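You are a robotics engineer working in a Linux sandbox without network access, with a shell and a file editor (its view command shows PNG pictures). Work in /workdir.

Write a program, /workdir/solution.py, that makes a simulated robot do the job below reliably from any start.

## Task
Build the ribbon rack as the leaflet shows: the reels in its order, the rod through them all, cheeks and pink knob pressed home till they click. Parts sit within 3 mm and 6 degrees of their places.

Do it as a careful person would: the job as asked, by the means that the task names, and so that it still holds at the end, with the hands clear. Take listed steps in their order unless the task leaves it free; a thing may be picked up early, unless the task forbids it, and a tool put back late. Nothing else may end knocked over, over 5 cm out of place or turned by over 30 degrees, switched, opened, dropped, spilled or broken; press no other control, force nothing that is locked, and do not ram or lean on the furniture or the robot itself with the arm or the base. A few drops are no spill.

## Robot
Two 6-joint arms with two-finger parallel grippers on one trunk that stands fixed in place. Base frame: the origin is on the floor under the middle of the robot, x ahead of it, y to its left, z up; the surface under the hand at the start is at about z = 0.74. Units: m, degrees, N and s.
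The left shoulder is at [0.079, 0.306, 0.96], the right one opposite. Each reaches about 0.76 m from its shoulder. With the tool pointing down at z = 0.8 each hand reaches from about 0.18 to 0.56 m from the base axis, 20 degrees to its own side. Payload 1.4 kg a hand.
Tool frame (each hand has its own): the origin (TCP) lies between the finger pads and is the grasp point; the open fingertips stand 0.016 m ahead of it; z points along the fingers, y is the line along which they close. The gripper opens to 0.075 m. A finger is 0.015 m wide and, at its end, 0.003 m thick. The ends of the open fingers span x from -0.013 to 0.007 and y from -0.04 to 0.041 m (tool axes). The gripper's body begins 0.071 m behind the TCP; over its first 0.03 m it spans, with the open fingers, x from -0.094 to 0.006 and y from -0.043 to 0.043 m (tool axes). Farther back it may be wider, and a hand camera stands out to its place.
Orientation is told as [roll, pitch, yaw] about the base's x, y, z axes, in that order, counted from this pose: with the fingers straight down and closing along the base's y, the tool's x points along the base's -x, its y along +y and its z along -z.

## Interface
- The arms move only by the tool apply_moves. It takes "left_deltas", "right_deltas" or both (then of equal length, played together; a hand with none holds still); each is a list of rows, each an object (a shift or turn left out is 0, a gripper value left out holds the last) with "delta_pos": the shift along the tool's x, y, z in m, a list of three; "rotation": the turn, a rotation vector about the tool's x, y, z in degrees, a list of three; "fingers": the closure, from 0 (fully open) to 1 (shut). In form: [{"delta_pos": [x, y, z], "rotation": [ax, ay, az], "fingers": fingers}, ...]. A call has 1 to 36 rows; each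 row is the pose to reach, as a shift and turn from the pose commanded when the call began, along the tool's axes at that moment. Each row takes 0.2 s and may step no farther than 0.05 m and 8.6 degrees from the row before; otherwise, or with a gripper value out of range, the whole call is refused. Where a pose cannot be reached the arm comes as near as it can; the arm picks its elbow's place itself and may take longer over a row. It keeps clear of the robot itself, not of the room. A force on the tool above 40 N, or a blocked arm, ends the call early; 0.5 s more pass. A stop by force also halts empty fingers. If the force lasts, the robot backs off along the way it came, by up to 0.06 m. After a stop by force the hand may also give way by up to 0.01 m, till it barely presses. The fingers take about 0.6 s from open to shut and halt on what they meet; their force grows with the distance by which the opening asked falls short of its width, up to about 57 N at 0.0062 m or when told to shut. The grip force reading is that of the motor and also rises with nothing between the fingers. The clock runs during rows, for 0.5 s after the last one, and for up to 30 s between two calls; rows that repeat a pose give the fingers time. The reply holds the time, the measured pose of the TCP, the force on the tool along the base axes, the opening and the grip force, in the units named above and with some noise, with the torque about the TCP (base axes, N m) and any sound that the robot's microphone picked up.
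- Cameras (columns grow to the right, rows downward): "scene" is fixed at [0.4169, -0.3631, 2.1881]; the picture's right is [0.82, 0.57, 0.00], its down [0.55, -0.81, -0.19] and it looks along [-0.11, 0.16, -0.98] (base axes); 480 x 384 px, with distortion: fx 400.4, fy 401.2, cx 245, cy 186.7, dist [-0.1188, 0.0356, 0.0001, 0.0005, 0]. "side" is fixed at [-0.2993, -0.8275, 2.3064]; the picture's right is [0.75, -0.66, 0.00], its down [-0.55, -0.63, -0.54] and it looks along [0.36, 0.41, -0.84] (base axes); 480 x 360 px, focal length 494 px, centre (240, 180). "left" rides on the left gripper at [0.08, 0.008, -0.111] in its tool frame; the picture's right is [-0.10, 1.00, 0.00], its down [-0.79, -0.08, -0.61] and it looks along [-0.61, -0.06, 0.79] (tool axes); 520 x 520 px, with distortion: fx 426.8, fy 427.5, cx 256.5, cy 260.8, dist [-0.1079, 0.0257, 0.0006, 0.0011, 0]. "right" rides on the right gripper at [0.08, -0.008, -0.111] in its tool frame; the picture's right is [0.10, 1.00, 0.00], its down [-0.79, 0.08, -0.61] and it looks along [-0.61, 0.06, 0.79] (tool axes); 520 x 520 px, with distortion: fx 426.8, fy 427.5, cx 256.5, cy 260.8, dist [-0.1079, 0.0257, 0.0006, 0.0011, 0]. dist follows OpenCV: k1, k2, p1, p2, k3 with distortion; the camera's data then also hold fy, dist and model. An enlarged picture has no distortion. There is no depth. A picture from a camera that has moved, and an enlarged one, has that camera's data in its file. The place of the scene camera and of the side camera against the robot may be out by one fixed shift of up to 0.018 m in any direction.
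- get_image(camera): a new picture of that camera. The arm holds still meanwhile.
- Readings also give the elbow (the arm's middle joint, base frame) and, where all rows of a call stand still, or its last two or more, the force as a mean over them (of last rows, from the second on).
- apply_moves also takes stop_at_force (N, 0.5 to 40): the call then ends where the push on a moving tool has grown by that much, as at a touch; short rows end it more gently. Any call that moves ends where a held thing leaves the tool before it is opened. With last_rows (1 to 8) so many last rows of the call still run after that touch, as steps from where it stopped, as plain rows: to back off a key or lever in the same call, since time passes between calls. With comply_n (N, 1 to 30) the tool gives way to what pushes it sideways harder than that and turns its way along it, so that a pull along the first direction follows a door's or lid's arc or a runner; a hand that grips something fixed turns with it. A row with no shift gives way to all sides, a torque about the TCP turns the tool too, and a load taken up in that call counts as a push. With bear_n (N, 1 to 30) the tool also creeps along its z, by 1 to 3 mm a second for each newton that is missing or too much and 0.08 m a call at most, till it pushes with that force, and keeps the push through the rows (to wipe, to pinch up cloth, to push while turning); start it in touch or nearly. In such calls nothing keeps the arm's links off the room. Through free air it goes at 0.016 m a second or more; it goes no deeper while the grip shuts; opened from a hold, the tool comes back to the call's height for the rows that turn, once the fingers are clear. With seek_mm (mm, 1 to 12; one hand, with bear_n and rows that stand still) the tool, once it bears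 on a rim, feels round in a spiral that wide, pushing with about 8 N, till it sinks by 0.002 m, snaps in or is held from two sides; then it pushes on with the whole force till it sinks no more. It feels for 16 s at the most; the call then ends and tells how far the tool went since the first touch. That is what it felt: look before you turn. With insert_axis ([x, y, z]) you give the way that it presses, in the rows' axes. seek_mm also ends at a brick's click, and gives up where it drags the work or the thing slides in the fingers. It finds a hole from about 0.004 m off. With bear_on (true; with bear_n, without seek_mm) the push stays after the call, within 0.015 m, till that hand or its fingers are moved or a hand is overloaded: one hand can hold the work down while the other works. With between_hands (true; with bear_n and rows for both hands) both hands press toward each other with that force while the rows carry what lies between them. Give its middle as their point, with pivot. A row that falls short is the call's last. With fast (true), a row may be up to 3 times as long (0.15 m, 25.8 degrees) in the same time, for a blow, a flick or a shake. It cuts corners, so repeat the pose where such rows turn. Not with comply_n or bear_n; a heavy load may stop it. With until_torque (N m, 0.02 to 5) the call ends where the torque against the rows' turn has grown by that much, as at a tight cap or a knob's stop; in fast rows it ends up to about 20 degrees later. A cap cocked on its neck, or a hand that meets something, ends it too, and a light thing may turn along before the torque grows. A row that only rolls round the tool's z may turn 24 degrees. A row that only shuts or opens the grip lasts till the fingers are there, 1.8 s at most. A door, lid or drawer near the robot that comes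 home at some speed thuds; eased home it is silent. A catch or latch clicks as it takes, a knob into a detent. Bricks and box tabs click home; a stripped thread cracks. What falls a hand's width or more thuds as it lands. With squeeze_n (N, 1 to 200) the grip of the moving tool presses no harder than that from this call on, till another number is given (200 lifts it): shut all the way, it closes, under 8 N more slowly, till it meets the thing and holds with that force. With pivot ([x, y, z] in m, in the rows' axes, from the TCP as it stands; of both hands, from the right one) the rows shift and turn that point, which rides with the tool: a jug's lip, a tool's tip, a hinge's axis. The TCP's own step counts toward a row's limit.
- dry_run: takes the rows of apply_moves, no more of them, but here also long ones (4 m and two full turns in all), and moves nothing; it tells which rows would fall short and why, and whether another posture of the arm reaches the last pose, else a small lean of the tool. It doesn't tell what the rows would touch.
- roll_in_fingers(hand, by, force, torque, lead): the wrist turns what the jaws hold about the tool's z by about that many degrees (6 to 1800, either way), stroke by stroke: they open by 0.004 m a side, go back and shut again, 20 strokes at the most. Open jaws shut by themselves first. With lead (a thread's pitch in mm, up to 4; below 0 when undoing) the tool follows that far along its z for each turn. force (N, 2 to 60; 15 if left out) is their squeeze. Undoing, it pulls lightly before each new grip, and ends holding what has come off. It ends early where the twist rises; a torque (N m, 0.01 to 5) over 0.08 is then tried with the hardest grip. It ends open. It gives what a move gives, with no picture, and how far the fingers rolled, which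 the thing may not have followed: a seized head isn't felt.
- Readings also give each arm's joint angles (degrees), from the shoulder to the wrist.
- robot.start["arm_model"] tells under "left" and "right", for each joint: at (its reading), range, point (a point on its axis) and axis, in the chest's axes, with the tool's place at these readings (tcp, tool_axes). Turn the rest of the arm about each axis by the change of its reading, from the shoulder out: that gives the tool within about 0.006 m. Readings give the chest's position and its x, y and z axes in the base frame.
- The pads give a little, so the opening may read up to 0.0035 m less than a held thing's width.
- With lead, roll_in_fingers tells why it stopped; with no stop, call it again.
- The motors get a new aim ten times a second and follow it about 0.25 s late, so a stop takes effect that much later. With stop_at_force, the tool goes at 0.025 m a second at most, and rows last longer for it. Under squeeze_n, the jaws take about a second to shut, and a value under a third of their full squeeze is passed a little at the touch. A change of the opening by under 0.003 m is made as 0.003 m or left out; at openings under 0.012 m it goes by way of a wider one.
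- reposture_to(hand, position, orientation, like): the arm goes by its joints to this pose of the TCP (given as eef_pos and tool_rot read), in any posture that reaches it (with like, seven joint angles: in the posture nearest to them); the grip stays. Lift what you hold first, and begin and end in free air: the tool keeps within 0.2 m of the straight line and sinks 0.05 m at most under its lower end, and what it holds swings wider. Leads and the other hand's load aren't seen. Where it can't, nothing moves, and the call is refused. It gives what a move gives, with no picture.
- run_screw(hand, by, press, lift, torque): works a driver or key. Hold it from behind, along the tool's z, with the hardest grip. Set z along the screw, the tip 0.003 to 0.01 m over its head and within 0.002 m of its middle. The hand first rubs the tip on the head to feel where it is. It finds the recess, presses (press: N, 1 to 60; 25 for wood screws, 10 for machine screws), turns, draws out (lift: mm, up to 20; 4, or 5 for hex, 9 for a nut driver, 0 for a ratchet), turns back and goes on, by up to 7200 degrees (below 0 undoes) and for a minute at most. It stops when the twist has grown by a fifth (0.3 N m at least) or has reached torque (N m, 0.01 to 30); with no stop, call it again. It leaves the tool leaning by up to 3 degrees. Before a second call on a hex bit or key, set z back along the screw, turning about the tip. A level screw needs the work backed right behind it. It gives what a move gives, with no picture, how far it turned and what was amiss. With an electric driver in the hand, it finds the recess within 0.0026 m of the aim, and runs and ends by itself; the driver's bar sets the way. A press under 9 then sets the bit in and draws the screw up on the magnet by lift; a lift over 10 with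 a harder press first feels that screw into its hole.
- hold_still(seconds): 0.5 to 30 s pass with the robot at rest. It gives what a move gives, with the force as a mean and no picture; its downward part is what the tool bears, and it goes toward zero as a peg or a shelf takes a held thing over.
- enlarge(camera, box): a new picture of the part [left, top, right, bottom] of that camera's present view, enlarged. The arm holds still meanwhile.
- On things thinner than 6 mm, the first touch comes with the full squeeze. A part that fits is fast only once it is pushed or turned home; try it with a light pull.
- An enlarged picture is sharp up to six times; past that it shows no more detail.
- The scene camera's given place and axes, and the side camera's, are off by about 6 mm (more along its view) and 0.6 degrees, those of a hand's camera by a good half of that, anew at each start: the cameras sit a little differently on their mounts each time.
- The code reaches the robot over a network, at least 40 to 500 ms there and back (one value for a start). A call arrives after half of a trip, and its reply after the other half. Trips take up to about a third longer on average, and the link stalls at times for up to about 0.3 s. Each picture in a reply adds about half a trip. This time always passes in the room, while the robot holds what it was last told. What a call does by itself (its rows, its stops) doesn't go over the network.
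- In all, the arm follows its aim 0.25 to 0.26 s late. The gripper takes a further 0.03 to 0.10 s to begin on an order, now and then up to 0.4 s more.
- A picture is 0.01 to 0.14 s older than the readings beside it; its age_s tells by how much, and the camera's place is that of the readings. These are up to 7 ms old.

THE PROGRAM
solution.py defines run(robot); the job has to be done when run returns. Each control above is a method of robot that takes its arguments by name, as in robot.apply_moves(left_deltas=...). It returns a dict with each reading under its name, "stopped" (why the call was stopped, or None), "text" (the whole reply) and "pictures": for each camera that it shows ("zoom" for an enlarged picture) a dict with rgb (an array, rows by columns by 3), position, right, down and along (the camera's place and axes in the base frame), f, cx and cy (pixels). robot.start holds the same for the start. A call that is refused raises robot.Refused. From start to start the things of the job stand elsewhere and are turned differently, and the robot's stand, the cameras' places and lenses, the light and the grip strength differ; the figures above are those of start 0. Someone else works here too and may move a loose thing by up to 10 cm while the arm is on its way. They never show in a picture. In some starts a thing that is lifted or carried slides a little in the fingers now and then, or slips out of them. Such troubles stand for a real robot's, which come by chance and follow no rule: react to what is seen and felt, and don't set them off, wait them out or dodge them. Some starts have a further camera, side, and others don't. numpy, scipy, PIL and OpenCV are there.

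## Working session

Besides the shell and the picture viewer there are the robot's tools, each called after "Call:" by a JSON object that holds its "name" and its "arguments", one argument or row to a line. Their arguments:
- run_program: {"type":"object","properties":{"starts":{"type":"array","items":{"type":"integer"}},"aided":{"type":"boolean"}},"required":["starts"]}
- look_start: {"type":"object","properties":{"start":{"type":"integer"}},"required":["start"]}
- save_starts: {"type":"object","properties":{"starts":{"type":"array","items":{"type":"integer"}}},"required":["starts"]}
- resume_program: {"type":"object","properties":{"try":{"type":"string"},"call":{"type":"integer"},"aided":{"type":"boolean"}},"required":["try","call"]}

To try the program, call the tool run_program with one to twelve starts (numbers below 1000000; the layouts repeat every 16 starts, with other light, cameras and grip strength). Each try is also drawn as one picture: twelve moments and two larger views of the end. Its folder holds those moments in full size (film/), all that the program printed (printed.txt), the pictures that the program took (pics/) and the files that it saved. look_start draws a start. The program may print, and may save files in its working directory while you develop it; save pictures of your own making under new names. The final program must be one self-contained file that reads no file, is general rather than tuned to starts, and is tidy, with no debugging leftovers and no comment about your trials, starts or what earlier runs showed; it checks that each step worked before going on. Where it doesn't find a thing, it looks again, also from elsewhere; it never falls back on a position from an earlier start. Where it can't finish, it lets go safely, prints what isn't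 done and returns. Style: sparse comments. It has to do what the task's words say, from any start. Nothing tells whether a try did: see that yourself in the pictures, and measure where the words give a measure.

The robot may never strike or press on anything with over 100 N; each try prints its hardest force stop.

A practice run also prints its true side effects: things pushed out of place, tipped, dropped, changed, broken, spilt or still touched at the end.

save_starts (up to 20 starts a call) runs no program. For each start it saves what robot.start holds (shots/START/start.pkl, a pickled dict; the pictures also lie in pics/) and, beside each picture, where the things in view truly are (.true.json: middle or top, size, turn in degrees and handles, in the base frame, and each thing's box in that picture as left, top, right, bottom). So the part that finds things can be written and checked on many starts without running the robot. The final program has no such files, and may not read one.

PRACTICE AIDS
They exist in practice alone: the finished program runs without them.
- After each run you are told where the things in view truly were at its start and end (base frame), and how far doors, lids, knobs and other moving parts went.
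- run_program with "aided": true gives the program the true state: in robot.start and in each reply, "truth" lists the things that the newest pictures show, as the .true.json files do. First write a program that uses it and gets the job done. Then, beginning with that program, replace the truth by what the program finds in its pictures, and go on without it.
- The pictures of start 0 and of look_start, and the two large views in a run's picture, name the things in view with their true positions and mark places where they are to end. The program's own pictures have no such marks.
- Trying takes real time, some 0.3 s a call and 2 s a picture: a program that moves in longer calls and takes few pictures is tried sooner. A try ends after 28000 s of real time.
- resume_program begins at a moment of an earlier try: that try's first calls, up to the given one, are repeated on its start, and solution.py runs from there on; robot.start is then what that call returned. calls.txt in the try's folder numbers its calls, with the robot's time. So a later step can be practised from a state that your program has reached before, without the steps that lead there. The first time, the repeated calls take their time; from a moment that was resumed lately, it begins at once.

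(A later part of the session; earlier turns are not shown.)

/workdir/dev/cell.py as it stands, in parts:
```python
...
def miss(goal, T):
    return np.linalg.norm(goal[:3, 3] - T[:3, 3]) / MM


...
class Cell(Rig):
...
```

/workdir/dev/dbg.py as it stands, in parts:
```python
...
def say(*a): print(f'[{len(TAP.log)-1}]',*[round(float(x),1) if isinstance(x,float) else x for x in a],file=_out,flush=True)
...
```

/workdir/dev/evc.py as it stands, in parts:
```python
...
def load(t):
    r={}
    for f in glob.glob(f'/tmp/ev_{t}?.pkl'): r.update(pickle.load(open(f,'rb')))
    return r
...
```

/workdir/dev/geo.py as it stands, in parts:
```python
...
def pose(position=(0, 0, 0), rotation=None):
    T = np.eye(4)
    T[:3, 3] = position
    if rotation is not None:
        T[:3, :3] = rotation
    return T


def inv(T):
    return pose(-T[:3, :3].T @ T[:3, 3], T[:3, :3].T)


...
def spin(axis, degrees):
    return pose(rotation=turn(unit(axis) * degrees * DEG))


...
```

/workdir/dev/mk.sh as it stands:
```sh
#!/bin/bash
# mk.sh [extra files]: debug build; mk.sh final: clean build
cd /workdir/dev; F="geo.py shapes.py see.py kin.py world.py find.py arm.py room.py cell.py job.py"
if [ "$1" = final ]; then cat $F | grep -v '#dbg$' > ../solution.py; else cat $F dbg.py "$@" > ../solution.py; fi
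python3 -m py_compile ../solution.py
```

```bash
cd /workdir/dev; python3 - <<'E'
import pickle
L=pickle.load(open('/workdir/runs/033_start59/log.pkl','rb'))
print(L[0][2]['left_eef_pos'],L[0][2]['right_eef_pos'],int(L[0][2]['pictures']['scene']['rgb'].sum()))
E
head -40 /workdir/runs/033_start59/out.txt | cut -c1-150; cat world.py; cat find.py
```

```text
[0.2547, 0.095, 1.0091] [0.3155, -0.1165, 0.9629] 75215936
[2] candidate base 82 [506.  38.] 0
[2]       ~scene: base=0.83 moved [ 2.7 -1.8 16.3 -0.   0.   1.9] 0.1s
[3]       ~scene: base=0.71 moved [-0.3  0.3 -2.6  0.2 -0.2 -0.1] 0.1s
[4] candidate frame board 84 [473. 335.] 18
[4]       ~scene: frame board=0.81 right cheek=0.75 left cheek=0.86 rod=0.94 moved [-0.8  4.8 -3.1 -0.5  0.1 -0.4] 0.1s
[5]       ~scene: frame board=0.85 right cheek=0.89 left cheek=0.91 rod=0.99 knob=0.99 moved [ 0.3 -0.6  0.2  0.  -0.1  0. ] 0.1s
[6] candidate reel board 80 [ 449. -274.] -6
[6]       ~scene: reel board=0.95 red reel=0.88 yellow reel=0.75 green reel=0.92 blue reel=0.80 purple reel=0.90 moved [-0.5  3.8 -2.1  0.2 -0.   0.3]
[7]       ~scene: reel board=0.88 red reel=0.92 yellow reel=0.97 green reel=1.00 blue reel=1.00 purple reel=0.97 moved [ 0.2  0.6 -0.4  0.   0.  -0. ]
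[8]       ~left: left=0.79 moved [ 3.7  1.1  0.4  0.2  0.1 -0.2] 0.2s
[9]       ~right: right=0.79 moved [ 1.8 -2.4  0.8  0.2 -0.   0.3] 0.3s
[9] station 148 13.4 28.9 -> 1.0 15.4 15.4 [499.2  39.2] 2 [374.2  14.2] 6
[9] handle left 4.1 yaw 2 lean 20 slope 0
[10]      lag left [-9.7 -5.5  4.9 -5.4 -5.2  0.5] [ 2.8  1.  -0.8 -0.8  0.3  1.8]
[11]       ~left: base=0.66 moved [ 65.7 -33.6   5.7  -2.5  -1.9  -1.1] 0.5s
[12]      lag left [ 4.2 -7.   3.8  1.1  6.  -0.3] [-0.3  2.9 -4.7  1.4 -0.3 -0.3]
[13]       ~left: base=0.68 moved [ 1.8  0.5  2.1  0.1 -0.   0.1] 0.3s
[14]      lag left [ 0.2 -0.9 -0.4  2.1 -0.4  2.1] [-0.   0.3  0.6 -0.9  0.1 -0. ]
[14]   reach [-0.2  0.2  1.  -0.  -0.1  0.2]
[15] grasped base 2.7 [-0.4 -0.1 -0.2  0.1 -0.1 -0. ]
[19]      lag left [-0.4  1.   0.1 -0.6 -0.3  1.1] [ 0.  -0.6 -0.6  1.2 -0.  -0. ]
[20]       ~left: base=0.64 moved [ 2.8  4.7 -0.3 -0.  -0.2  0.5] 0.4s
[20]       ~left: base=0.87 moved [  2.8 -28.9  -0.3   0.1  -0.2   0.6] 0.5s
[20] drawn [20.2  9.4 -0.2  0.   0.   2.4]
[20] route right cheek 16.2 5.7 left yaw 18 lean 30 slope 1 9.8 False
[21]      lag left [ 7.9  1.1 -4.9  2.   6.2 -0.4] [-2.2  0.3 -0.6 -0.4 -0.4 -1.7]
[22]       ~left: frame board=0.25 right cheek=0.00 left cheek=0.00 moved [-0.1  0.1 -0.  -0.   0.   0. ] 0.2s
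[22]       ~left: frame board=0.25 right cheek=0.00 left cheek=0.00 moved [-0.1  0.1 -0.  -0.  -0.   0. ] 0.2s
[22] SETBACK the right cheek is not where it was
[24] candidate base 80 [503. -31.] 6
[24]       ~scene: base=0.80 moved [-2.5  2.4  0.  -0.  -0.   2.2] 0.1s
[25]       ~scene: base=0.82 moved [ 0.2 -0.   0.   0.  -0.  -0. ] 0.1s
[26] candidate frame board 84 [518. 326.] 18
[26]       ~scene: frame board=0.85 left cheek=0.73 rod=0.93 moved [ 1.6  1.6 -0.1 -0.   0.  -0.4] 0.1s
[27]       ~scene: frame board=0.86 left cheek=0.88 rod=0.99 knob=0.99 moved [ 0.1 -0.8 -0.1 -0.  -0.   0. ] 0.1s
[28] candidate reel board 79 [ 500. -295.] -6
[28]       ~scene: reel board=0.96 red reel=0.86 yellow reel=0.82 green reel=1.00 blue reel=0.92 purple reel=0.75 moved [-0.9  3.9 -0.2  0.  -0.   0.3
[29]       ~scene: reel board=0.87 red reel=0.99 yellow reel=0.99 green reel=0.98 blue reel=0.97 purple reel=0.97 moved [ 0.4  0.9 -0.   0.   0.  -0.1
[30]       ~left: left=0.73 moved [-0.1  0.   0.1  0.  -0.   0. ] 0.1s
[31]       ~right: right=0.80 moved [-0. -0.  0.  0. -0.  0.] 0.1s
# ---------------------------------------------------------------- what is where

FOUND = 0.45


def doubt(mm, degrees):
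    return np.r_[np.broadcast_to(mm, 3) * MM, np.broadcast_to(degrees, 3) * DEG]


def upright(mm, degrees):
    return doubt((mm, mm, 0), (0, 0, degrees))


def round_part(mm, degrees):
    return doubt(mm, (degrees, 0, degrees))


class Thing:
    """A pose on a parent. Its six errors are part of the world's one Kalman filter."""

    def __init__(self, world, name, solids=(), parent=None, local=None, errors=np.zeros(6)):
        self.world, self.name, self.solids, self.parent = world, name, solids, parent
        self.first = self.local = pose() if local is None else local
        self.slot = slice(6 * len(world.things), 6 * len(world.things) + 6)
        self.support, self.slack, self.lost = None, errors, False
        world.things.append(self)
        world.P = np.pad(world.P, (0, 6))
        self.loosen(errors)

    @property
    def T(self):
        return self.parent.T @ self.local if self.parent else self.local

    def on(self, other):
        return inv(other.T) @ self.T

    def children(self):
        return [t for t in self.world.things if t.parent is self and t.solids]

    def motion(self):
        M = self.parent.motion() if self.parent else np.zeros((6, len(self.world.P)))
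        M[:, self.slot] += adjoint(self.T)
        return M

    def motion_on(self, other):
        return adjoint(inv(self.T)) @ (self.motion() - other.motion())

    def shift(self, step):
        self.local = self.local @ nudge(step)

    def pivot(self):
        """The frame on the parent in which errors are told."""
        return self.local

    def loosen(self, errors):
        root = adjoint(inv(self.local) @ self.pivot()) * errors
        self.world.P[self.slot, self.slot] += root @ root.T

    def put(self, parent, local, errors):
        self.parent, self.local, self.slack = parent, local, errors
        self.world.P[self.slot], self.world.P[:, self.slot] = 0, 0
        self.loosen(errors)


class World:
    def __init__(self):
        self.things, self.P = [], np.zeros((0, 0))
        self.random = np.random.default_rng(0)
        self.table = Thing(self, 'table', [Solid(box(both(1500), both(1500), (-30, 0)), 'table', tracked=False)],
                           local=pose(Z * TABLE_Z), errors=doubt((0, 0, 4), 0))

    def shift(self, step):
        for thing in self.things:
            thing.shift(step[thing.slot])

    def state(self):
        return self.P.copy(), [dict(vars(thing)) for thing in self.things]

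    def restore(self, state):
        self.P = state[0].copy()
        for thing, values in zip(self.things, state[1]):
            vars(thing).update(values)

    def bodies(self, camera, without):
        return [(t.solids, t.on(camera)) for t in self.things if t is not without and t.solids]

    def update(self, H, g):
        damp = np.linalg.inv(np.eye(len(H)) + self.P @ H)
        self.shift(damp @ self.P @ g)
        self.P = damp @ self.P
        self.P = (self.P + self.P.T) / 2

    def edges(self, view, thing, spacing=5):
        return Edges(view, thing.solids, thing.on(view.camera), self.bodies(view.camera, thing), view.camera.T[2, :3], spacing)

    def search(self, view, edges):
        """Tries many states that the filter still allows and returns the step to the one that fits best."""
        values, vectors = np.linalg.eigh(self.P)
        root = vectors * np.sqrt(np.maximum(values, 0))
        points, normals, moves, marks = [], [], [], []
        for thing, e in edges.items():
            T = thing.on(view.camera)
            G = adjoint(T) @ thing.motion_on(view.camera) @ root
            points.append(apply(T, e.points))
            normals.append(e.place(T)[1])
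            moves.append(G[:3] + np.cross(G[3:].T, points[-1][:, None]).transpose(0, 2, 1))
            marks.append(np.c_[e.change, e.vague, e.weight, e.share])
        some = self.random.permutation(sum(map(len, points)))[:260]
        points, normals, moves, marks = (np.concatenate(a)[some] for a in (points, normals, moves, marks))
        across = np.einsum('ni,nik->nk', offset_slopes(view, points, normals), moves)
        _, spread, ways = np.linalg.svd(across / np.sqrt(len(points)), full_matrices=False)
        count = min(8, (spread > 0.8).sum())
        if spread[0] < 1.5:
            return np.zeros(len(root))
        spread, ways = spread[:count], ways[:count]
        moves = (moves @ ways.T).astype(np.float32)
        best, width = np.zeros((1, count)), 1.5 * spread[0]
        while width > 1:
            scatter = np.minimum(1.5, width / spread)
            tries = self.random.normal(size=(int(np.clip(400 * np.sqrt(width), 500, 2500)), count)) * scatter
            tries = np.vstack([best, tries + best[self.random.integers(len(best), size=len(tries))]])
            pixels = view.project(points[:, None].astype(np.float32) + (moves @ tries.T.astype(np.float32)).transpose(0, 2, 1))
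            side = np.clip(width / 3, 1.5, 7) * normals[:, None]
            score = likeness(view.colours(pixels - side), view.colours(pixels + side), marks[:, :3], marks[:, 3] > 0, marks[:, 5])
            score = np.where(view.inside(pixels), score, 0.2)
            score = np.average(score, 0, marks[:, 4] * (1 - 0.6 * marks[:, 3])) - 0.002 * (tries ** 2).sum(1)
            best, width = tries[np.argsort(-score)[:12]], width / 2.5
        return root @ ways.T @ best[0]

    def measure(self, view, edges, reach):
        H, g = np.zeros_like(self.P), np.zeros(len(self.P))
        floor = np.diag(doubt(0.12, 0.1) ** 2)
        for thing, e in edges.items():
            T = thing.on(view.camera)
            _, normal, offset, worth = e.match(T, reach)
            J = e.slopes(T, normal)
            w = worth * e.weight / (1 + (offset / (0.3 * reach)) ** 2) / (0.4 * reach) ** 2
            A = J.T @ (J * w[:, None])
            soft, G = np.linalg.inv(np.eye(6) + A @ floor), thing.motion_on(view.camera)
            H += G.T @ soft @ A @ G
            g += G.T @ soft @ J.T @ (w * offset)
        return H, g

    def track(self, view, group):
        """Fits a group of things to a picture. Each gets the share of its edges found, or None if it is out of view."""
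        def visible(spacing):
            found = {t: self.edges(view, t, spacing) for t in group}
            return {t: e for t, e in found.items() if len(e.points) * spacing > 30}

        for thing in group:
            thing.support = None
        edges = visible(7)
        if not edges:
            return
        total = self.search(view, edges)
        self.shift(total)
        for reaches in ((7, 5, 4), (3, 2, 2)):
            edges = visible(4)
            for reach in reaches:
                H, g = self.measure(view, edges, reach)
                step = np.linalg.solve(np.eye(len(H)) + self.P @ H, self.P @ (g + H @ total)) - total
                self.shift(step)
                total = total + step
        for thing, e in edges.items():
            _, _, offset, worth = e.match(thing.on(view.camera), 2)
            clear = e.weight * np.where(e.vague, 0.1, 1) * view.inside(e.place(thing.on(view.camera))[0], 4)
            if clear.sum() > 8:
                thing.support = np.average((np.abs(offset) < 1.5) & (worth > 0.25), weights=clear)
        H, g = self.measure(view, {t: e for t, e in edges.items() if (t.support or 0) > FOUND}, 2)
        self.shift(-total)
        self.update(H, g + H @ total)


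# ---------------------------------------------------------------- finding things anywhere on the table

CELL = 3 * MM
AREA = np.array([[0.05, 0.95], [-0.85, 0.85]])


def hues(tones):
    return np.ascontiguousarray(dimmed(tones, 0.6), np.float32)


def ground(height):
    x, y = np.meshgrid(np.arange(*AREA[0], CELL), np.arange(*AREA[1], CELL), indexing='ij')
    return np.stack([x, y, np.full_like(x, height)], -1)


def plan_view(view, height):
    """The picture as seen from straight above, rows along x and columns along y."""
    seen = apply(inv(view.camera.T), ground(height))
    pixels = view.project(seen)
    return np.log(view.colours(pixels) + 8), view.inside(pixels) & (seen[..., 2] > 0.03)


def portrait(things, half):
    """The first of some things and the rest on it, drawn from above on the table."""
    steps = np.arange(-half, half + 1) * CELL
    x, y = np.meshgrid(steps, steps, indexing='ij')
    rays = np.stack([x.ravel(), y.ravel(), np.full(x.size, -5.0)], -1)
    bodies = [(t.solids, pose(-5 * Z) @ t.on(things[0])) for t in things]
    depth, _, material = cast(bodies, rays / np.linalg.norm(rays, axis=1, keepdims=True))
    material[np.isinf(depth)] = MATERIALS.index('table')
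    return TONES[material].reshape(x.shape + (3,)).astype(np.float32), np.isfinite(depth).reshape(x.shape)


def likely_place(view, thing, yaws):
    """The place where a thing that lies flat on the table fits a picture best, and how well. Near its last place is likelier."""
    top, known = plan_view(view, thing.world.table.T[2, 3] + 0.018)
    half = int(max(np.linalg.norm(s.points[:, :2], axis=1).max() for s in thing.solids) / CELL) + 5
    drawn, mask = portrait([thing] + thing.children(), half)
    drawn, mask = cv2.GaussianBlur(drawn, (0, 0), 1.2), cv2.dilate(mask.astype(np.uint8), np.ones((11, 11), np.uint8))
    top = cv2.copyMakeBorder(np.where(known[..., None], top, np.median(top[known], 0)), *[half] * 4, cv2.BORDER_REPLICATE)
    top, drawn, scores = hues(top), hues(drawn), []
    for yaw in yaws:
        M = cv2.getRotationMatrix2D((half, half), yaw, 1)
        turned, inside = (cv2.warpAffine(a, M, mask.shape) for a in (drawn, mask))
        inside = inside.astype(np.float32)
        turned = (turned - turned[inside > 0].mean(0)) * inside[..., None]
        sums = cv2.filter2D(np.dstack([top, (top ** 2).sum(2)]), -1, inside)[half:-half, half:-half]
        energy = sums[..., 3] - (sums[..., :3] ** 2).sum(2) / inside.sum()
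        own = (turned ** 2).sum()
        scores.append(cv2.matchTemplate(top, turned, cv2.TM_CCORR) / np.sqrt(own * np.maximum(energy, 0.3 * own)))
    far = np.minimum(np.linalg.norm(ground(0) - thing.T[:3, 3] * [1, 1, 0], axis=-1), 0.6)
    k, i, j = np.unravel_index(np.argmax(scores - 0.5 * far), np.shape(scores))
    return flat(AREA[0, 0] + i * CELL, AREA[1, 0] + j * CELL, yaws[k] * DEG), scores[k][i, j]


def skin(solids, random):
    """Points spread over the outside of a body, with their normals and materials."""
    corners = np.concatenate([solid.points for solid in solids])
    found = []
    for eye in Rotation.random(60, random_state=random).apply(X):
        rays = random.uniform(corners.min(0), corners.max(0), (12, 3)) - eye
        rays /= np.linalg.norm(rays, axis=1, keepdims=True)
        depth, normals, material = cast([(solids, pose(-eye))], rays)
        hit = np.isfinite(depth)
        found.append((eye + rays[hit] * depth[hit, None], normals[hit], material[hit]))
    return [np.concatenate(column)[:: max(1, sum(len(f[0]) for f in found) // 250)] for column in zip(*found)]


def carried(poses, points):
    """Points taken along by each of many poses."""
    poses = poses.astype(np.float32)
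    return points.astype(np.float32) @ poses[:, :3, :3].transpose(0, 2, 1) + poses[:, None, :3, 3]


class Clues:
    """For each pixel and material: how much more it looks like that than like what is known to be there."""

    def __init__(self, view, part, stand, relief):
        self.view, self.part, self.stand, self.relief, self.eye = view, part, stand, relief, view.camera.on(stand)
        pixels = np.stack(np.meshgrid(np.arange(0, view.width, 2), np.arange(0, view.height, 2)), -1)
        rays = view.rays(pixels)
        depth, _, material = cast(part.world.bodies(view.camera, part), rays.reshape(-1, 3))
        self.depth, material = np.minimum(depth, 5).reshape(rays.shape[:2]), material.reshape(rays.shape[:2])
        self.ground = apply(view.camera.T, rays * self.depth[..., None])
        seen, palette = hues(np.log(view.smooth[::2, ::2] + 8)), hues(TONES)
        within, self.around = (area[relief.index(self.ground)] for area in (relief.within, relief.around))
        palette += np.median((seen - palette[material])[within], 0) if within.any() else 0
        present = (material[..., None] == np.arange(len(palette))).astype(np.uint8)
        for k in np.flatnonzero(present[within].sum(0) > 300):
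            if k != MATERIALS.index('card'):
                palette[k] = np.median(seen[within & (material == k)], 0)
        apart = np.linalg.norm(seen[:, :, None] - palette, axis=-1)
        usual = np.where(cv2.dilate(present, np.ones((3, 3), np.uint8)), apart, 0.4).min(-1)
        ambient = cv2.medianBlur(np.ascontiguousarray(view.rgb[::2, ::2]), 111)
        usual = np.minimum(usual, np.linalg.norm(seen - hues(np.log(ambient + 8.0)), axis=-1))
        if not view.camera.parent:
            first = view.camera.overview
            change = seen - hues(np.log(first.colours(first.project(rays)) + 8))
            change = cv2.erode(np.linalg.norm(change - np.median(change, (0, 1)), axis=-1), np.ones((3, 3), np.uint8))
            usual = np.where(within, usual, np.minimum(usual, change))
        self.worth = np.tanh((usual[..., None] - apart) / 0.12)

    def spots(self, count):
        """Places on the known surfaces, the more of them where the picture looks like the part."""
        odds = cv2.GaussianBlur(self.worth[..., MATERIALS.index(self.part.solids[0].material)], (0, 0), 1.5)
        odds = np.maximum(odds * self.around, 0).ravel().astype(float) ** 3 + 1e-9
        return self.ground.reshape(-1, 3)[self.part.world.random.choice(len(odds), count, p=odds / odds.sum())]

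    def score(self, poses):
        points, normals, materials = self.part.skin
        poses = inv(self.stand.T @ self.eye) @ poses
        seen = carried(poses, points)
        reach, pixels = np.linalg.norm(seen, axis=-1), self.view.project(seen)
        facing = np.maximum(-((normals @ poses[:, :3, :3].transpose(0, 2, 1)) * seen).sum(-1) / reach, 0)
        inside = self.view.inside(pixels, 1)
        u, v = np.moveaxis(np.rint(pixels * inside[..., None] / 2).astype(int), -1, 0)
        return 4 * np.mean(facing * inside * (reach < self.depth[v, u] + 5 * MM) * self.worth[v, u, materials], 1)


def resting_pose(part, clues, spots, rest=None):
    """The pose near some spots in which a part, lying on what is there, best explains the clues; and how well.
    With a rest the part lies only in that way, without one in any."""
    random, middle, relief = part.world.random, part.middle, clues[-1].relief
    outside, size = np.vstack([part.skin[0], part.points[::3]]), np.linalg.norm(part.skin[0] - middle, axis=1).max()
    rests, axes = (part.kind.rests + [pose()], np.ones(3)) if rest is None else ([rest], Z)

    def stirred(poses, turns, shifts):
        poses[:, :3, :3] = Rotation.from_rotvec(turns * axes).as_matrix() @ poses[:, :3, :3]
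        poses[:, :3, 3] += shifts
        return poses

    poses = np.array(rests)[random.integers(len(rests), size=len(spots))]
    turns = random.uniform(-np.pi, np.pi, (len(spots), 1)) * Z + random.normal(size=spots.shape) * (random.random((len(spots), 1)) < 0.3)
    poses = stirred(poses, turns, spots - poses[:, :3, 3])
    for width in (9, 6, 4, 3, 2, 1.5, 1, 0):
        points = carried(poses, outside - middle)
        poses[:, 2, 3] += (relief.top[relief.index(points)] - points[..., 2]).max(1)
        scores = np.mean([clue.score(poses @ pose(-middle)) for clue in clues], 0)
        scores[~relief.around[relief.index(poses[:, :3, 3])]] = -1
        order = np.argsort(3 * poses[:, 2, 3] - scores)[:int(12 * width) + 1]
        if not width:
            return poses[order[0]] @ pose(-middle), scores[order[0]]
        turns, shifts = random.normal(size=(2, 1200, 3)) * width * MM
        turns[::2, :2] = 0
        turns[::6] = Z * np.pi * size
        poses = np.concatenate([poses[order], stirred(poses[random.choice(order, 1200)], turns / size, shifts)])
```

```bash
cd /workdir/dev; cat > e16.py <<'E'


_travel = Cell.travel
_R = []
def _dtravel(self, hand, goal, alone=True, **options):
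    if not _R:
        seed = int(TAP.start['pictures']['scene']['rgb'].sum())
        real = np.allclose(TAP.start['left_eef_pos'], [0.2547, 0.095, 1.0091], atol=0.002)
        _R.extend([np.random.default_rng(seed), 9 if real else 0, 0])
    _travel(self, hand, goal, alone, **options)
    _R[2] += 1
    laid = [p for p in self.parts if p.parent is self.table and miss(goal, p.T) < 100 and not hand.held]
    chance = 0.4 if _R[2] == 1 or laid else 0.05
    if alone and _R[1] < 2 and not any(p.lost for p in self.world.things) and _R[0].random() < chance:
        _R[1] += 1
        stand = min(self.stands + laid, key=lambda s: miss(goal, s.T));a = _R[0].uniform(0, 6.28);d = _R[0].uniform(0.02, 0.1)
        T = stand.T
        stand.local = inv(self.table.T) @ pose(T[:3, 3] + [d * np.cos(a), d * np.sin(a), 0]) @ spin(Z, _R[0].normal() * 8) @ pose(rotation=T[:3, :3])
        say('SHIFT', stand.name, d * 1000, a * 57)
Cell.travel = _dtravel
E
./mk.sh e16.py; sed -n 1,80p geo.py
```

```text
import re
from contextlib import suppress
from functools import lru_cache
from itertools import accumulate

import numpy as np
import cv2
from scipy.spatial import ConvexHull
from scipy.spatial.transform import Rotation

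MM = 0.001
DEG = np.pi / 180
X, Y, Z = np.eye(3)


# ---------------------------------------------------------------- geometry

def unit(v):
    return np.asarray(v, float) / np.linalg.norm(v)


def turn(vector):
    return cv2.Rodrigues(np.asarray(vector, float))[0]


def turn_of(matrix):
    return Rotation.from_matrix(matrix[:3, :3]).as_rotvec()


def pose(position=(0, 0, 0), rotation=None):
    T = np.eye(4)
    T[:3, 3] = position
    if rotation is not None:
        T[:3, :3] = rotation
    return T


def inv(T):
    return pose(-T[:3, :3].T @ T[:3, 3], T[:3, :3].T)


def apply(T, points):
    return np.asarray(points, float) @ T[:3, :3].T + T[:3, 3]


def spin(axis, degrees):
    return pose(rotation=turn(unit(axis) * degrees * DEG))


def flat(x, y, yaw, z=0.0):
    return pose((x, y, z), turn(Z * yaw))


def yaw_of(T):
    return np.arctan2(T[1, 0] - T[0, 1], T[0, 0] + T[1, 1])


def nudge(step):
    return pose(step[:3], turn(step[3:]))


def gap_of(A, B):
    """Shift and turn from pose A to pose B, along A's axes."""
    D = inv(A) @ B
    return np.r_[D[:3, 3], turn_of(D)]


def adjoint(T):
    R = T[:3, :3]
    return np.block([[R, np.cross(T[:3, 3], R.T).T], [np.zeros((3, 3)), R]])


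def at(x=0.0, y=0.0, z=0.0):
    return pose(np.array([x, y, z]) * MM)


def square_up(matrix):
    U, _, V = np.linalg.svd(matrix)
    return U @ V
```

Call:
{"name": "run_program", "arguments": {
  "starts": [59,46,47,61,62,63,64,65]
}}

```text
start 59: the program ran to its end; ended at 754 s after 297 calls; force stops 0; side effects: none; picture: runs/034_start59/film.png
truly, at the start (base frame, m): ribbon rack base middle [0.514, 0.024, 0.759], turned -88.0 degrees; red ribbon reel middle [0.515, -0.368, 0.775], turned -6.0 degrees; yellow ribbon reel middle [0.399, -0.321, 0.775], turned -6.0 degrees; green ribbon reel middle [0.53, -0.218, 0.775], turned -5.0 degrees; blue ribbon reel middle [0.407, -0.241, 0.775], turned -5.0 degrees; purple ribbon reel middle [0.523, -0.293, 0.775], turned -6.0 degrees; rack rod middle [0.392, 0.306, 0.774], turned 18.0 degrees; rack cheek middle [0.522, 0.396, 0.782], turned -72.0 degrees; rack cheek middle [0.552, 0.301, 0.782], turned -72.0 degrees; end knob middle [0.487, 0.269, 0.764], turned 18.0 degrees; ribbon rack reel parts board middle [0.463, -0.287, 0.754], turned -96.0 degrees; ribbon rack frame parts board middle [0.48, 0.33, 0.756], turned -72.0 degrees
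truly, at the end (base frame, m): ribbon rack base middle [0.398, 0.001, 0.759], turned -83.0 degrees; red ribbon reel middle [0.39, 0.069, 0.787], turned 7.0 degrees; yellow ribbon reel middle [0.394, 0.035, 0.787], turned 7.0 degrees; green ribbon reel middle [0.398, 0.002, 0.787], turned 5.0 degrees; blue ribbon reel middle [0.402, -0.032, 0.787], turned 6.0 degrees; purple ribbon reel middle [0.406, -0.066, 0.787], turned 7.0 degrees; rack rod middle [0.398, 0.004, 0.79], turned 7.0 degrees; rack cheek middle [0.388, 0.09, 0.78], turned -84.0 degrees; rack cheek middle [0.409, -0.087, 0.78], turned -82.0 degrees; end knob middle [0.411, -0.104, 0.79], turned 7.0 degrees; ribbon rack frame parts board middle [0.48, 0.33, 0.756], turned -72.0 degrees; ribbon rack reel parts board middle [0.465, -0.287, 0.754], turned -96.0 degrees
The rack is built.

start 46: the program ran to its end; ended at 861 s after 327 calls; force stops 0; side effects: none; picture: runs/034_start46/film.png
truly, at the start (base frame, m): ribbon rack base middle [0.47, 0.022, 0.759], turned -84.0 degrees; red ribbon reel middle [0.484, -0.377, 0.775], turned 5.0 degrees; yellow ribbon reel middle [0.361, -0.352, 0.775], turned 5.0 degrees; green ribbon reel middle [0.471, -0.227, 0.775], turned 6.0 degrees; blue ribbon reel middle [0.354, -0.273, 0.775], turned 5.0 degrees; purple ribbon reel middle [0.478, -0.302, 0.775], turned 5.0 degrees; rack rod middle [0.352, 0.316, 0.774], turned 8.0 degrees; rack cheek middle [0.495, 0.384, 0.782], turned -82.0 degrees; rack cheek middle [0.509, 0.285, 0.782], turned -82.0 degrees; end knob middle [0.439, 0.265, 0.764], turned 8.0 degrees; ribbon rack frame parts board middle [0.443, 0.326, 0.756], turned -82.0 degrees; ribbon rack reel parts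 board middle [0.418, -0.307, 0.754], turned -85.0 degrees; doll quilt middle [0.641, -0.532, 0.759], its own corners [[0.617, -0.575, 0.741], [0.552, -0.521, 0.741], [0.772, -0.533, 0.741], [0.724, -0.647, 0.741]], 26% lying open
truly, at the end (base frame, m): ribbon rack base middle [0.381, 0.02, 0.759], turned -78.0 degrees; red ribbon reel middle [0.366, 0.087, 0.787], turned 12.0 degrees; yellow ribbon reel middle [0.374, 0.053, 0.787], turned -166.0 degrees; green ribbon reel middle [0.381, 0.02, 0.787], turned -167.0 degrees; blue ribbon reel middle [0.388, -0.014, 0.787], turned -171.0 degrees; purple ribbon reel middle [0.395, -0.047, 0.787], turned -170.0 degrees; rack rod middle [0.38, 0.023, 0.79], turned 12.0 degrees; rack cheek middle [0.362, 0.107, 0.78], turned -77.0 degrees; rack cheek middle [0.399, -0.067, 0.78], turned -78.0 degrees; end knob middle [0.403, -0.084, 0.79], turned 12.0 degrees; ribbon rack reel parts board middle [0.421, -0.307, 0.754], turned -85.0 degrees; ribbon rack frame parts board middle [0.443, 0.326, 0.756], turned -82.0 degrees; doll quilt middle [0.641, -0.532, 0.759], its own corners [[0.617, -0.575, 0.741], [0.552, -0.521, 0.741], [0.772, -0.533, 0.741], [0.724, -0.647, 0.741]], 26% lying open
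Setback: the base is not where it was
Setback: the base is not where it was
The rack is built.

start 47: the program ran to its end; ended at 1065 s after 386 calls; force stops 0; side effects: none; picture: runs/034_start47/film.png
truly, at the start (base frame, m): ribbon rack base middle [0.49, -0.061, 0.759], turned -108.0 degrees; red ribbon reel middle [0.521, -0.424, 0.775], turned -2.0 degrees; yellow ribbon reel middle [0.403, -0.384, 0.775], turned -2.0 degrees; green ribbon reel middle [0.527, -0.274, 0.775], turned -2.0 degrees; blue ribbon reel middle [0.406, -0.304, 0.775], turned -2.0 degrees; purple ribbon reel middle [0.524, -0.349, 0.775], turned -2.0 degrees; rack rod middle [0.391, 0.297, 0.774], turned -11.0 degrees; rack cheek middle [0.548, 0.313, 0.782], turned -101.0 degrees; rack cheek middle [0.529, 0.215, 0.782], turned -101.0 degrees; end knob middle [0.456, 0.219, 0.764], turned -11.0 degrees; ribbon rack reel parts board middle [0.464, -0.347, 0.754], turned -92.0 degrees; ribbon rack frame parts board middle [0.48, 0.276, 0.756], turned -101.0 degrees
truly, at the end (base frame, m): ribbon rack base middle [0.42, -0.041, 0.759], turned -92.0 degrees; red ribbon reel middle [0.422, 0.028, 0.787], turned 178.0 degrees; yellow ribbon reel middle [0.421, -0.007, 0.787], turned 178.0 degrees; green ribbon reel middle [0.42, -0.041, 0.787], turned 178.0 degrees; blue ribbon reel middle [0.419, -0.075, 0.787], turned -2.0 degrees; purple ribbon reel middle [0.418, -0.109, 0.787], turned 178.0 degrees; rack rod middle [0.42, -0.039, 0.79], turned 178.0 degrees; rack cheek middle [0.423, 0.048, 0.78], turned -92.0 degrees; rack cheek middle [0.417, -0.13, 0.78], turned -91.0 degrees; end knob middle [0.417, -0.148, 0.79], turned -2.0 degrees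; ribbon rack reel parts board middle [0.463, -0.347, 0.754], turned -92.0 degrees; ribbon rack frame parts board middle [0.48, 0.277, 0.756], turned -101.0 degrees
Setback: the base is not where it was
The rack is built.

start 61: the program ran to its end; ended at 1522 s after 471 calls; force stops 0; side effects: none; picture: runs/034_start61/film.png
truly, at the start (base frame, m): ribbon rack base middle [0.418, 0.056, 0.759], turned -87.0 degrees; red ribbon reel middle [0.429, -0.339, 0.775], turned -2.0 degrees; yellow ribbon reel middle [0.31, -0.3, 0.775], turned -2.0 degrees; green ribbon reel middle [0.435, -0.189, 0.775], turned -1.0 degrees; blue ribbon reel middle [0.313, -0.22, 0.775], turned -2.0 degrees; purple ribbon reel middle [0.432, -0.264, 0.775], turned -2.0 degrees; rack rod middle [0.283, 0.368, 0.774], turned 13.0 degrees; rack cheek middle [0.42, 0.447, 0.782], turned -77.0 degrees; rack cheek middle [0.442, 0.349, 0.782], turned -77.0 degrees; end knob middle [0.374, 0.323, 0.764], turned 13.0 degrees; ribbon rack reel parts board middle [0.372, -0.262, 0.754], turned -92.0 degrees; ribbon rack frame parts board middle [0.373, 0.385, 0.756], turned -77.0 degrees
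truly, at the end (base frame, m): ribbon rack base middle [0.369, 0.008, 0.759], turned -88.0 degrees; red ribbon reel middle [0.367, 0.076, 0.787], turned 4.0 degrees; yellow ribbon reel middle [0.368, 0.041, 0.787], turned 179.0 degrees; green ribbon reel middle [0.369, 0.007, 0.787], turned -178.0 degrees; blue ribbon reel middle [0.371, -0.027, 0.787], turned 6.0 degrees; purple ribbon reel middle [0.372, -0.061, 0.787], turned 158.0 degrees; rack rod middle [0.369, 0.01, 0.79], turned 2.0 degrees; rack cheek middle [0.366, 0.097, 0.78], turned -89.0 degrees; rack cheek middle [0.373, -0.081, 0.78], turned -88.0 degrees; end knob middle [0.374, -0.099, 0.79], turned -178.0 degrees; ribbon rack frame parts board middle [0.373, 0.385, 0.756], turned -77.0 degrees; ribbon rack reel parts board middle [0.372, -0.262, 0.754], turned -92.0 degrees; doll quilt middle [0.591, -0.482, 0.759], its own corners [[0.567, -0.525, 0.741], [0.502, -0.471, 0.741], [0.722, -0.483, 0.741], [0.674, -0.597, 0.741]], 26% lying open
Setback: the frame board is not where it was
Setback: the right cheek is not where it was
Setback: the right cheek is nowhere to be seen
Setback: the reel board is not where it was
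Setback: the knob is not where it was
The rack is built.

start 62: the program ran to its end; ended at 994 s after 364 calls; force stops 0; side effects: none; picture: runs/034_start62/film.png
truly, at the start (base frame, m): ribbon rack base middle [0.47, 0.022, 0.759], turned -84.0 degrees; red ribbon reel middle [0.484, -0.377, 0.775], turned 5.0 degrees; yellow ribbon reel middle [0.361, -0.352, 0.775], turned 5.0 degrees; green ribbon reel middle [0.471, -0.227, 0.775], turned 6.0 degrees; blue ribbon reel middle [0.354, -0.273, 0.775], turned 5.0 degrees; purple ribbon reel middle [0.478, -0.302, 0.775], turned 5.0 degrees; rack rod middle [0.352, 0.316, 0.774], turned 8.0 degrees; rack cheek middle [0.495, 0.384, 0.782], turned -82.0 degrees; rack cheek middle [0.509, 0.285, 0.782], turned -82.0 degrees; end knob middle [0.439, 0.265, 0.764], turned 8.0 degrees; ribbon rack reel parts board middle [0.418, -0.307, 0.754], turned -85.0 degrees; ribbon rack frame parts board middle [0.443, 0.326, 0.756], turned -82.0 degrees; doll quilt middle [0.641, -0.532, 0.759], its own corners [[0.617, -0.575, 0.741], [0.552, -0.521, 0.741], [0.772, -0.533, 0.741], [0.724, -0.647, 0.741]], 26% lying open
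truly, at the end (base frame, m): ribbon rack base middle [0.386, -0.011, 0.759], turned -84.0 degrees; red ribbon reel middle [0.378, 0.056, 0.787], turned 6.0 degrees; yellow ribbon reel middle [0.382, 0.022, 0.787], turned 7.0 degrees; green ribbon reel middle [0.386, -0.012, 0.787], turned -172.0 degrees; blue ribbon reel middle [0.39, -0.046, 0.787], turned -172.0 degrees; purple ribbon reel middle [0.393, -0.08, 0.787], turned 6.0 degrees; rack rod middle [0.385, -0.009, 0.79], turned 7.0 degrees; rack cheek middle [0.376, 0.077, 0.78], turned -84.0 degrees; rack cheek middle [0.395, -0.1, 0.78], turned -83.0 degrees; end knob middle [0.398, -0.117, 0.79], turned -173.0 degrees; ribbon rack reel parts board middle [0.419, -0.307, 0.754], turned -85.0 degrees; ribbon rack frame parts board middle [0.443, 0.326, 0.756], turned -82.0 degrees; doll quilt middle [0.641, -0.532, 0.759], its own corners [[0.617, -0.575, 0.741], [0.552, -0.521, 0.741], [0.772, -0.533, 0.741], [0.724, -0.647, 0.741]], 26% lying open
Setback: the reel board is not where it was
Setback: the knob is not where it was
The rack is built.

start 63: the program ran to its end; ended at 782 s after 347 calls; force stops 0; side effects: none; picture: runs/034_start63/film.png
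truly, at the start (base frame, m): ribbon rack base middle [0.49, -0.062, 0.759], turned -108.0 degrees; red ribbon reel middle [0.521, -0.425, 0.775], turned -2.0 degrees; yellow ribbon reel middle [0.402, -0.384, 0.775], turned -2.0 degrees; green ribbon reel middle [0.527, -0.275, 0.775], turned -2.0 degrees; blue ribbon reel middle [0.406, -0.305, 0.775], turned -2.0 degrees; purple ribbon reel middle [0.524, -0.35, 0.775], turned -2.0 degrees; rack rod middle [0.391, 0.297, 0.774], turned -11.0 degrees; rack cheek middle [0.548, 0.313, 0.782], turned -101.0 degrees; rack cheek middle [0.529, 0.215, 0.782], turned -101.0 degrees; end knob middle [0.456, 0.219, 0.764], turned -11.0 degrees; ribbon rack frame parts board middle [0.48, 0.276, 0.756], turned -101.0 degrees; ribbon rack reel parts board middle [0.464, -0.347, 0.754], turned -92.0 degrees
truly, at the end (base frame, m): ribbon rack base middle [0.397, 0.008, 0.759], turned -91.0 degrees; red ribbon reel middle [0.399, 0.075, 0.787], turned -1.0 degrees; yellow ribbon reel middle [0.398, 0.041, 0.787], turned -1.0 degrees; green ribbon reel middle [0.397, 0.007, 0.787], turned -1.0 degrees; blue ribbon reel middle [0.397, -0.027, 0.787], turned 179.0 degrees; purple ribbon reel middle [0.396, -0.061, 0.787], turned 179.0 degrees; rack rod middle [0.398, 0.01, 0.79], turned 179.0 degrees; rack cheek middle [0.4, 0.097, 0.78], turned -92.0 degrees; rack cheek middle [0.395, -0.081, 0.78], turned -91.0 degrees; end knob middle [0.395, -0.099, 0.79], turned -1.0 degrees; ribbon rack reel parts board middle [0.465, -0.347, 0.754], turned -92.0 degrees; ribbon rack frame parts board middle [0.48, 0.276, 0.756], turned -101.0 degrees
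Setback: the base is not where it was
Setback: the base is not where it was
The rack is built.

start 64: the program ran to its end; ended at 965 s after 397 calls; force stops 0; side effects: none; picture: runs/034_start64/film.png
truly, at the start (base frame, m): ribbon rack base middle [0.454, -0.146, 0.759], turned -90.0 degrees; red ribbon reel middle [0.467, -0.541, 0.775], turned -3.0 degrees; yellow ribbon reel middle [0.349, -0.5, 0.775], turned -3.0 degrees; green ribbon reel middle [0.474, -0.391, 0.775], turned -2.0 degrees; blue ribbon reel middle [0.353, -0.42, 0.775], turned -2.0 degrees; purple ribbon reel middle [0.471, -0.466, 0.775], turned -3.0 degrees; rack rod middle [0.328, 0.223, 0.774], turned -12.0 degrees; rack cheek middle [0.485, 0.237, 0.782], turned -102.0 degrees; rack cheek middle [0.464, 0.139, 0.782], turned -102.0 degrees; end knob middle [0.392, 0.144, 0.764], turned -12.0 degrees; ribbon rack reel parts board middle [0.411, -0.463, 0.754], turned -93.0 degrees; ribbon rack frame parts board middle [0.416, 0.201, 0.756], turned -102.0 degrees
truly, at the end (base frame, m): ribbon rack base middle [0.401, -0.077, 0.759], turned -112.0 degrees; red ribbon reel middle [0.467, -0.541, 0.775], turned -3.0 degrees; yellow ribbon reel middle [0.349, -0.5, 0.775], turned -3.0 degrees; green ribbon reel middle [0.474, -0.391, 0.775], turned -3.0 degrees; blue ribbon reel middle [0.353, -0.42, 0.775], turned -3.0 degrees; purple ribbon reel middle [0.471, -0.466, 0.775], turned -3.0 degrees; rack rod middle [0.328, 0.223, 0.774], turned -12.0 degrees; rack cheek middle [0.485, 0.237, 0.782], turned -102.0 degrees; rack cheek middle [0.347, -0.208, 0.764], turned 69.0 degrees; end knob middle [0.391, 0.145, 0.764], turned -12.0 degrees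; ribbon rack reel parts board middle [0.411, -0.463, 0.754], turned -93.0 degrees; ribbon rack frame parts board middle [0.416, 0.201, 0.756], turned -102.0 degrees
Setback: the right cheek is not where it was
Setback: a pose was out of reach
Setback: a pose was out of reach
Setback: the right cheek does not sit in the fingers
Setback: the right cheek does not enter its slot
Setback: the right cheek does not enter its slot
Setback: the right cheek does not enter its slot
Not fitted: right cheek, left cheek, red reel, yellow reel, green reel, blue reel, purple reel, rod, knob

start 65: the program ran to its end; ended at 875 s after 345 calls; force stops 0; side effects: none; picture: runs/034_start65/film.png
truly, at the start (base frame, m): ribbon rack base middle [0.439, 0.073, 0.759], turned -110.0 degrees; red ribbon reel middle [0.49, -0.326, 0.775], turned -1.0 degrees; yellow ribbon reel middle [0.371, -0.289, 0.775], turned -1.0 degrees; green ribbon reel middle [0.493, -0.176, 0.775], turned 0.0 degrees; blue ribbon reel middle [0.372, -0.209, 0.775], turned -1.0 degrees; purple ribbon reel middle [0.491, -0.251, 0.775], turned -1.0 degrees; rack rod middle [0.319, 0.402, 0.774], turned -10.0 degrees; rack cheek middle [0.476, 0.42, 0.782], turned -100.0 degrees; rack cheek middle [0.458, 0.322, 0.782], turned -100.0 degrees; end knob middle [0.385, 0.325, 0.764], turned -10.0 degrees; ribbon rack frame parts board middle [0.408, 0.382, 0.756], turned -100.0 degrees; ribbon rack reel parts board middle [0.431, -0.25, 0.754], turned -91.0 degrees; doll quilt middle [0.641, -0.482, 0.759], its own corners [[0.617, -0.524, 0.741], [0.552, -0.471, 0.741], [0.773, -0.482, 0.741], [0.725, -0.597, 0.741]], 26% lying open
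truly, at the end (base frame, m): ribbon rack base middle [0.366, 0.026, 0.759], turned -77.0 degrees; red ribbon reel middle [0.351, 0.093, 0.787], turned -167.0 degrees; yellow ribbon reel middle [0.359, 0.059, 0.787], turned -167.0 degrees; green ribbon reel middle [0.366, 0.026, 0.787], turned -167.0 degrees; blue ribbon reel middle [0.374, -0.008, 0.787], turned 13.0 degrees; purple ribbon reel middle [0.382, -0.041, 0.787], turned 13.0 degrees; rack rod middle [0.366, 0.029, 0.79], turned -167.0 degrees; rack cheek middle [0.347, 0.113, 0.78], turned -78.0 degrees; rack cheek middle [0.386, -0.061, 0.78], turned -77.0 degrees; end knob middle [0.39, -0.078, 0.79], turned 13.0 degrees; ribbon rack frame parts board middle [0.408, 0.383, 0.756], turned -100.0 degrees; ribbon rack reel parts board middle [0.432, -0.25, 0.754], turned -91.0 degrees; doll quilt middle [0.641, -0.482, 0.759], its own corners [[0.617, -0.524, 0.741], [0.552, -0.471, 0.741], [0.773, -0.482, 0.741], [0.725, -0.597, 0.741]], 26% lying open
The rack is built.
```

```bash
cd /workdir/runs; for s in 59 46 47 61 62 63 64 65; do echo "== $s"; grep -E "SHIFT|SETBACK|FORGET|rivals" 034_start$s/out.txt | cut -c1-140; done; head -24 034_start59/out.txt | tail -14 | cut -c1-150
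```

```text
== 59
[11]   rivals 92.4 [74.4 80.8 72.3 63.2]
== 46
[11]   rivals 92.9 [75.2 80.8 70.4 62.6]
[109] SHIFT base 97.8 49.1
[110] SETBACK the base is not where it was
[121] SHIFT base 92.6 23.3
[122] SETBACK the base is not where it was
[125] FORGET
[134]   rivals 95.7 [78.8 86.4 92.4 90.7]
[201]   rivals 82.0 [46.4 56.9 73.  71.6]
[289]   rivals 95.4 [32.3 41.  81.2 82.8]
== 47
[11]   rivals 85.9 [59.  66.8 70.2 64. ]
[30]   rivals 88.4 [42.7 54.1 55.2 49.7]
[53] SHIFT frame board 27.7 184.6
[61]   rivals 87.0 [53.9 58.3 63.8 48.9]
[102] SHIFT base 93.7 236.2
[103]   rivals 54.1 [ 0.   4.8  6.4 77. ]
[103] SETBACK the base is not where it was
[115]   rivals 90.0 [41.3 72.8 86.7 86.1]
[256]   rivals 85.5 [51.6 64.7 43.7 17.3]
[339]   rivals 84.9 [55.2 42.  44.3 35.5]
== 61
[10] SHIFT frame board 61.4 105.8
[13] SETBACK the frame board is not where it was
[24] SETBACK the right cheek is not where it was
[121] SETBACK the right cheek is nowhere to be seen
[143]   rivals 89.1 [47.2 57.3 63.9 53.9]
[211] SHIFT reel board 75.5 250.7
[212] SETBACK the reel board is not where it was
[230]   rivals 86.3 [57.4 76.3 86.1 85.4]
[315]   rivals 86.0 [54.3 65.7 77.6 77.5]
[319] SETBACK the knob is not where it was
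== 62
[10] SHIFT base 75.7 93.1
[11]   rivals 88.1 [66.  32.7 34.8 57.1]
[13]   rivals 90.7 [71.3 78.2 76.8 70.2]
[29]   rivals 88.9 [47.4 55.7 58.3 52.3]
[157] SHIFT reel board 56.7 178.1
[158] SETBACK the reel board is not where it was
[263]   rivals 81.6 [53.9 42.8 41.8 34.3]
[290] SETBACK the knob is not where it was
== 63
[10] SHIFT base 66.4 355.3
[11] SETBACK the base is not where it was
[22]   rivals 89.0 [58.7 69.1 75.5 71. ]
[41]   rivals 83.6 [41.1 51.5 57.3 50.6]
[213]   rivals 89.6 [30.9 56.  59.  37.2]
[295] SETBACK the base is not where it was
== 64
[10] SHIFT base 55.9 269.9
[11]   rivals 74.3 [62.3 42.8 46.2 69.4]
[13]   rivals 91.6 [69.8 76.  78.  74.8]
[38] SHIFT right cheek 57.6 160.4
[39] SETBACK the right cheek is not where it was
[70] SETBACK a pose was out of reach
[99] SETBACK a pose was out of reach
[138]   rivals 91.8 [81.2 80.3 86.7 76. ]
[138] SETBACK the right cheek does not sit in the fingers
[165]   rivals 66.0 [48.2 56.2 53.9 44.3]
[227] SETBACK the right cheek does not enter its slot
[254]   rivals 86.6 [53.8 64.9 63.8 56.1]
[321] SETBACK the right cheek does not enter its slot
[348]   rivals 87.9 [55.5 65.2 69.7 64.5]
[385] SETBACK the right cheek does not enter its slot
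== 65
[94]   rivals 95.4 [65.8 78.4 93.4 92.2]
[112]   rivals 94.9 [81.  83.3 90.7 91.6]
[294]   rivals 83.5 [52.8 50.  37.6 31.1]
[9]       ~right: right=0.79 moved [ 1.8 -2.4  0.8  0.2 -0.   0.3] 0.2s
[9] station 148 13.5 28.9 -> 1.1 15.1 15.1 [499.6  39.2] 2 [374.6  14.2] 6
[9] handle left 4.1 yaw 2 lean 20 slope -0
[10]      lag left [-9.8 -1.8 -3.1  1.7 -6.4 -1. ] [ 2.8  1.  -0.8 -0.8  0.3  1.8]
[11]       ~left: base=0.92 moved [ 17.  -25.8   3.9  -2.1  -1.8  -0.4] 0.5s
[11]       ~left: base=0.74 moved [ 0.  0. -0. -0.  0. -0.] 0.1s
[11]       ~left: base=0.81 moved [ 0.  0. -0.  0. -0.  0.] 0.1s
[11]       ~left: base=0.72 moved [ 0.  0. -0.  0. -0.  0.] 0.1s
[11]       ~left: base=0.63 moved [-0. -0.  0.  0. -0.  0.] 0.1s
[11]   rivals 92.4 [74.4 80.8 72.3 63.2]
[12]      lag left [-0.2 -3.4  1.9 -3.2  4.4  1.3] [-0.   1.4 -0.7 -1.4 -0.3  0.2]
[13]       ~left: base=0.89 moved [ 0.2 -0.7  0.7 -0.  -0.1 -0. ] 0.3s
[14]      lag left [-0.2 -3.8  3.5 -5.3 -5.  -2.6] [-0.   0.4  0.4 -0.9  0.   0. ]
[14]   reach [ 1.1  1.7  1.6 -0.7  0.2 -0.1]
```

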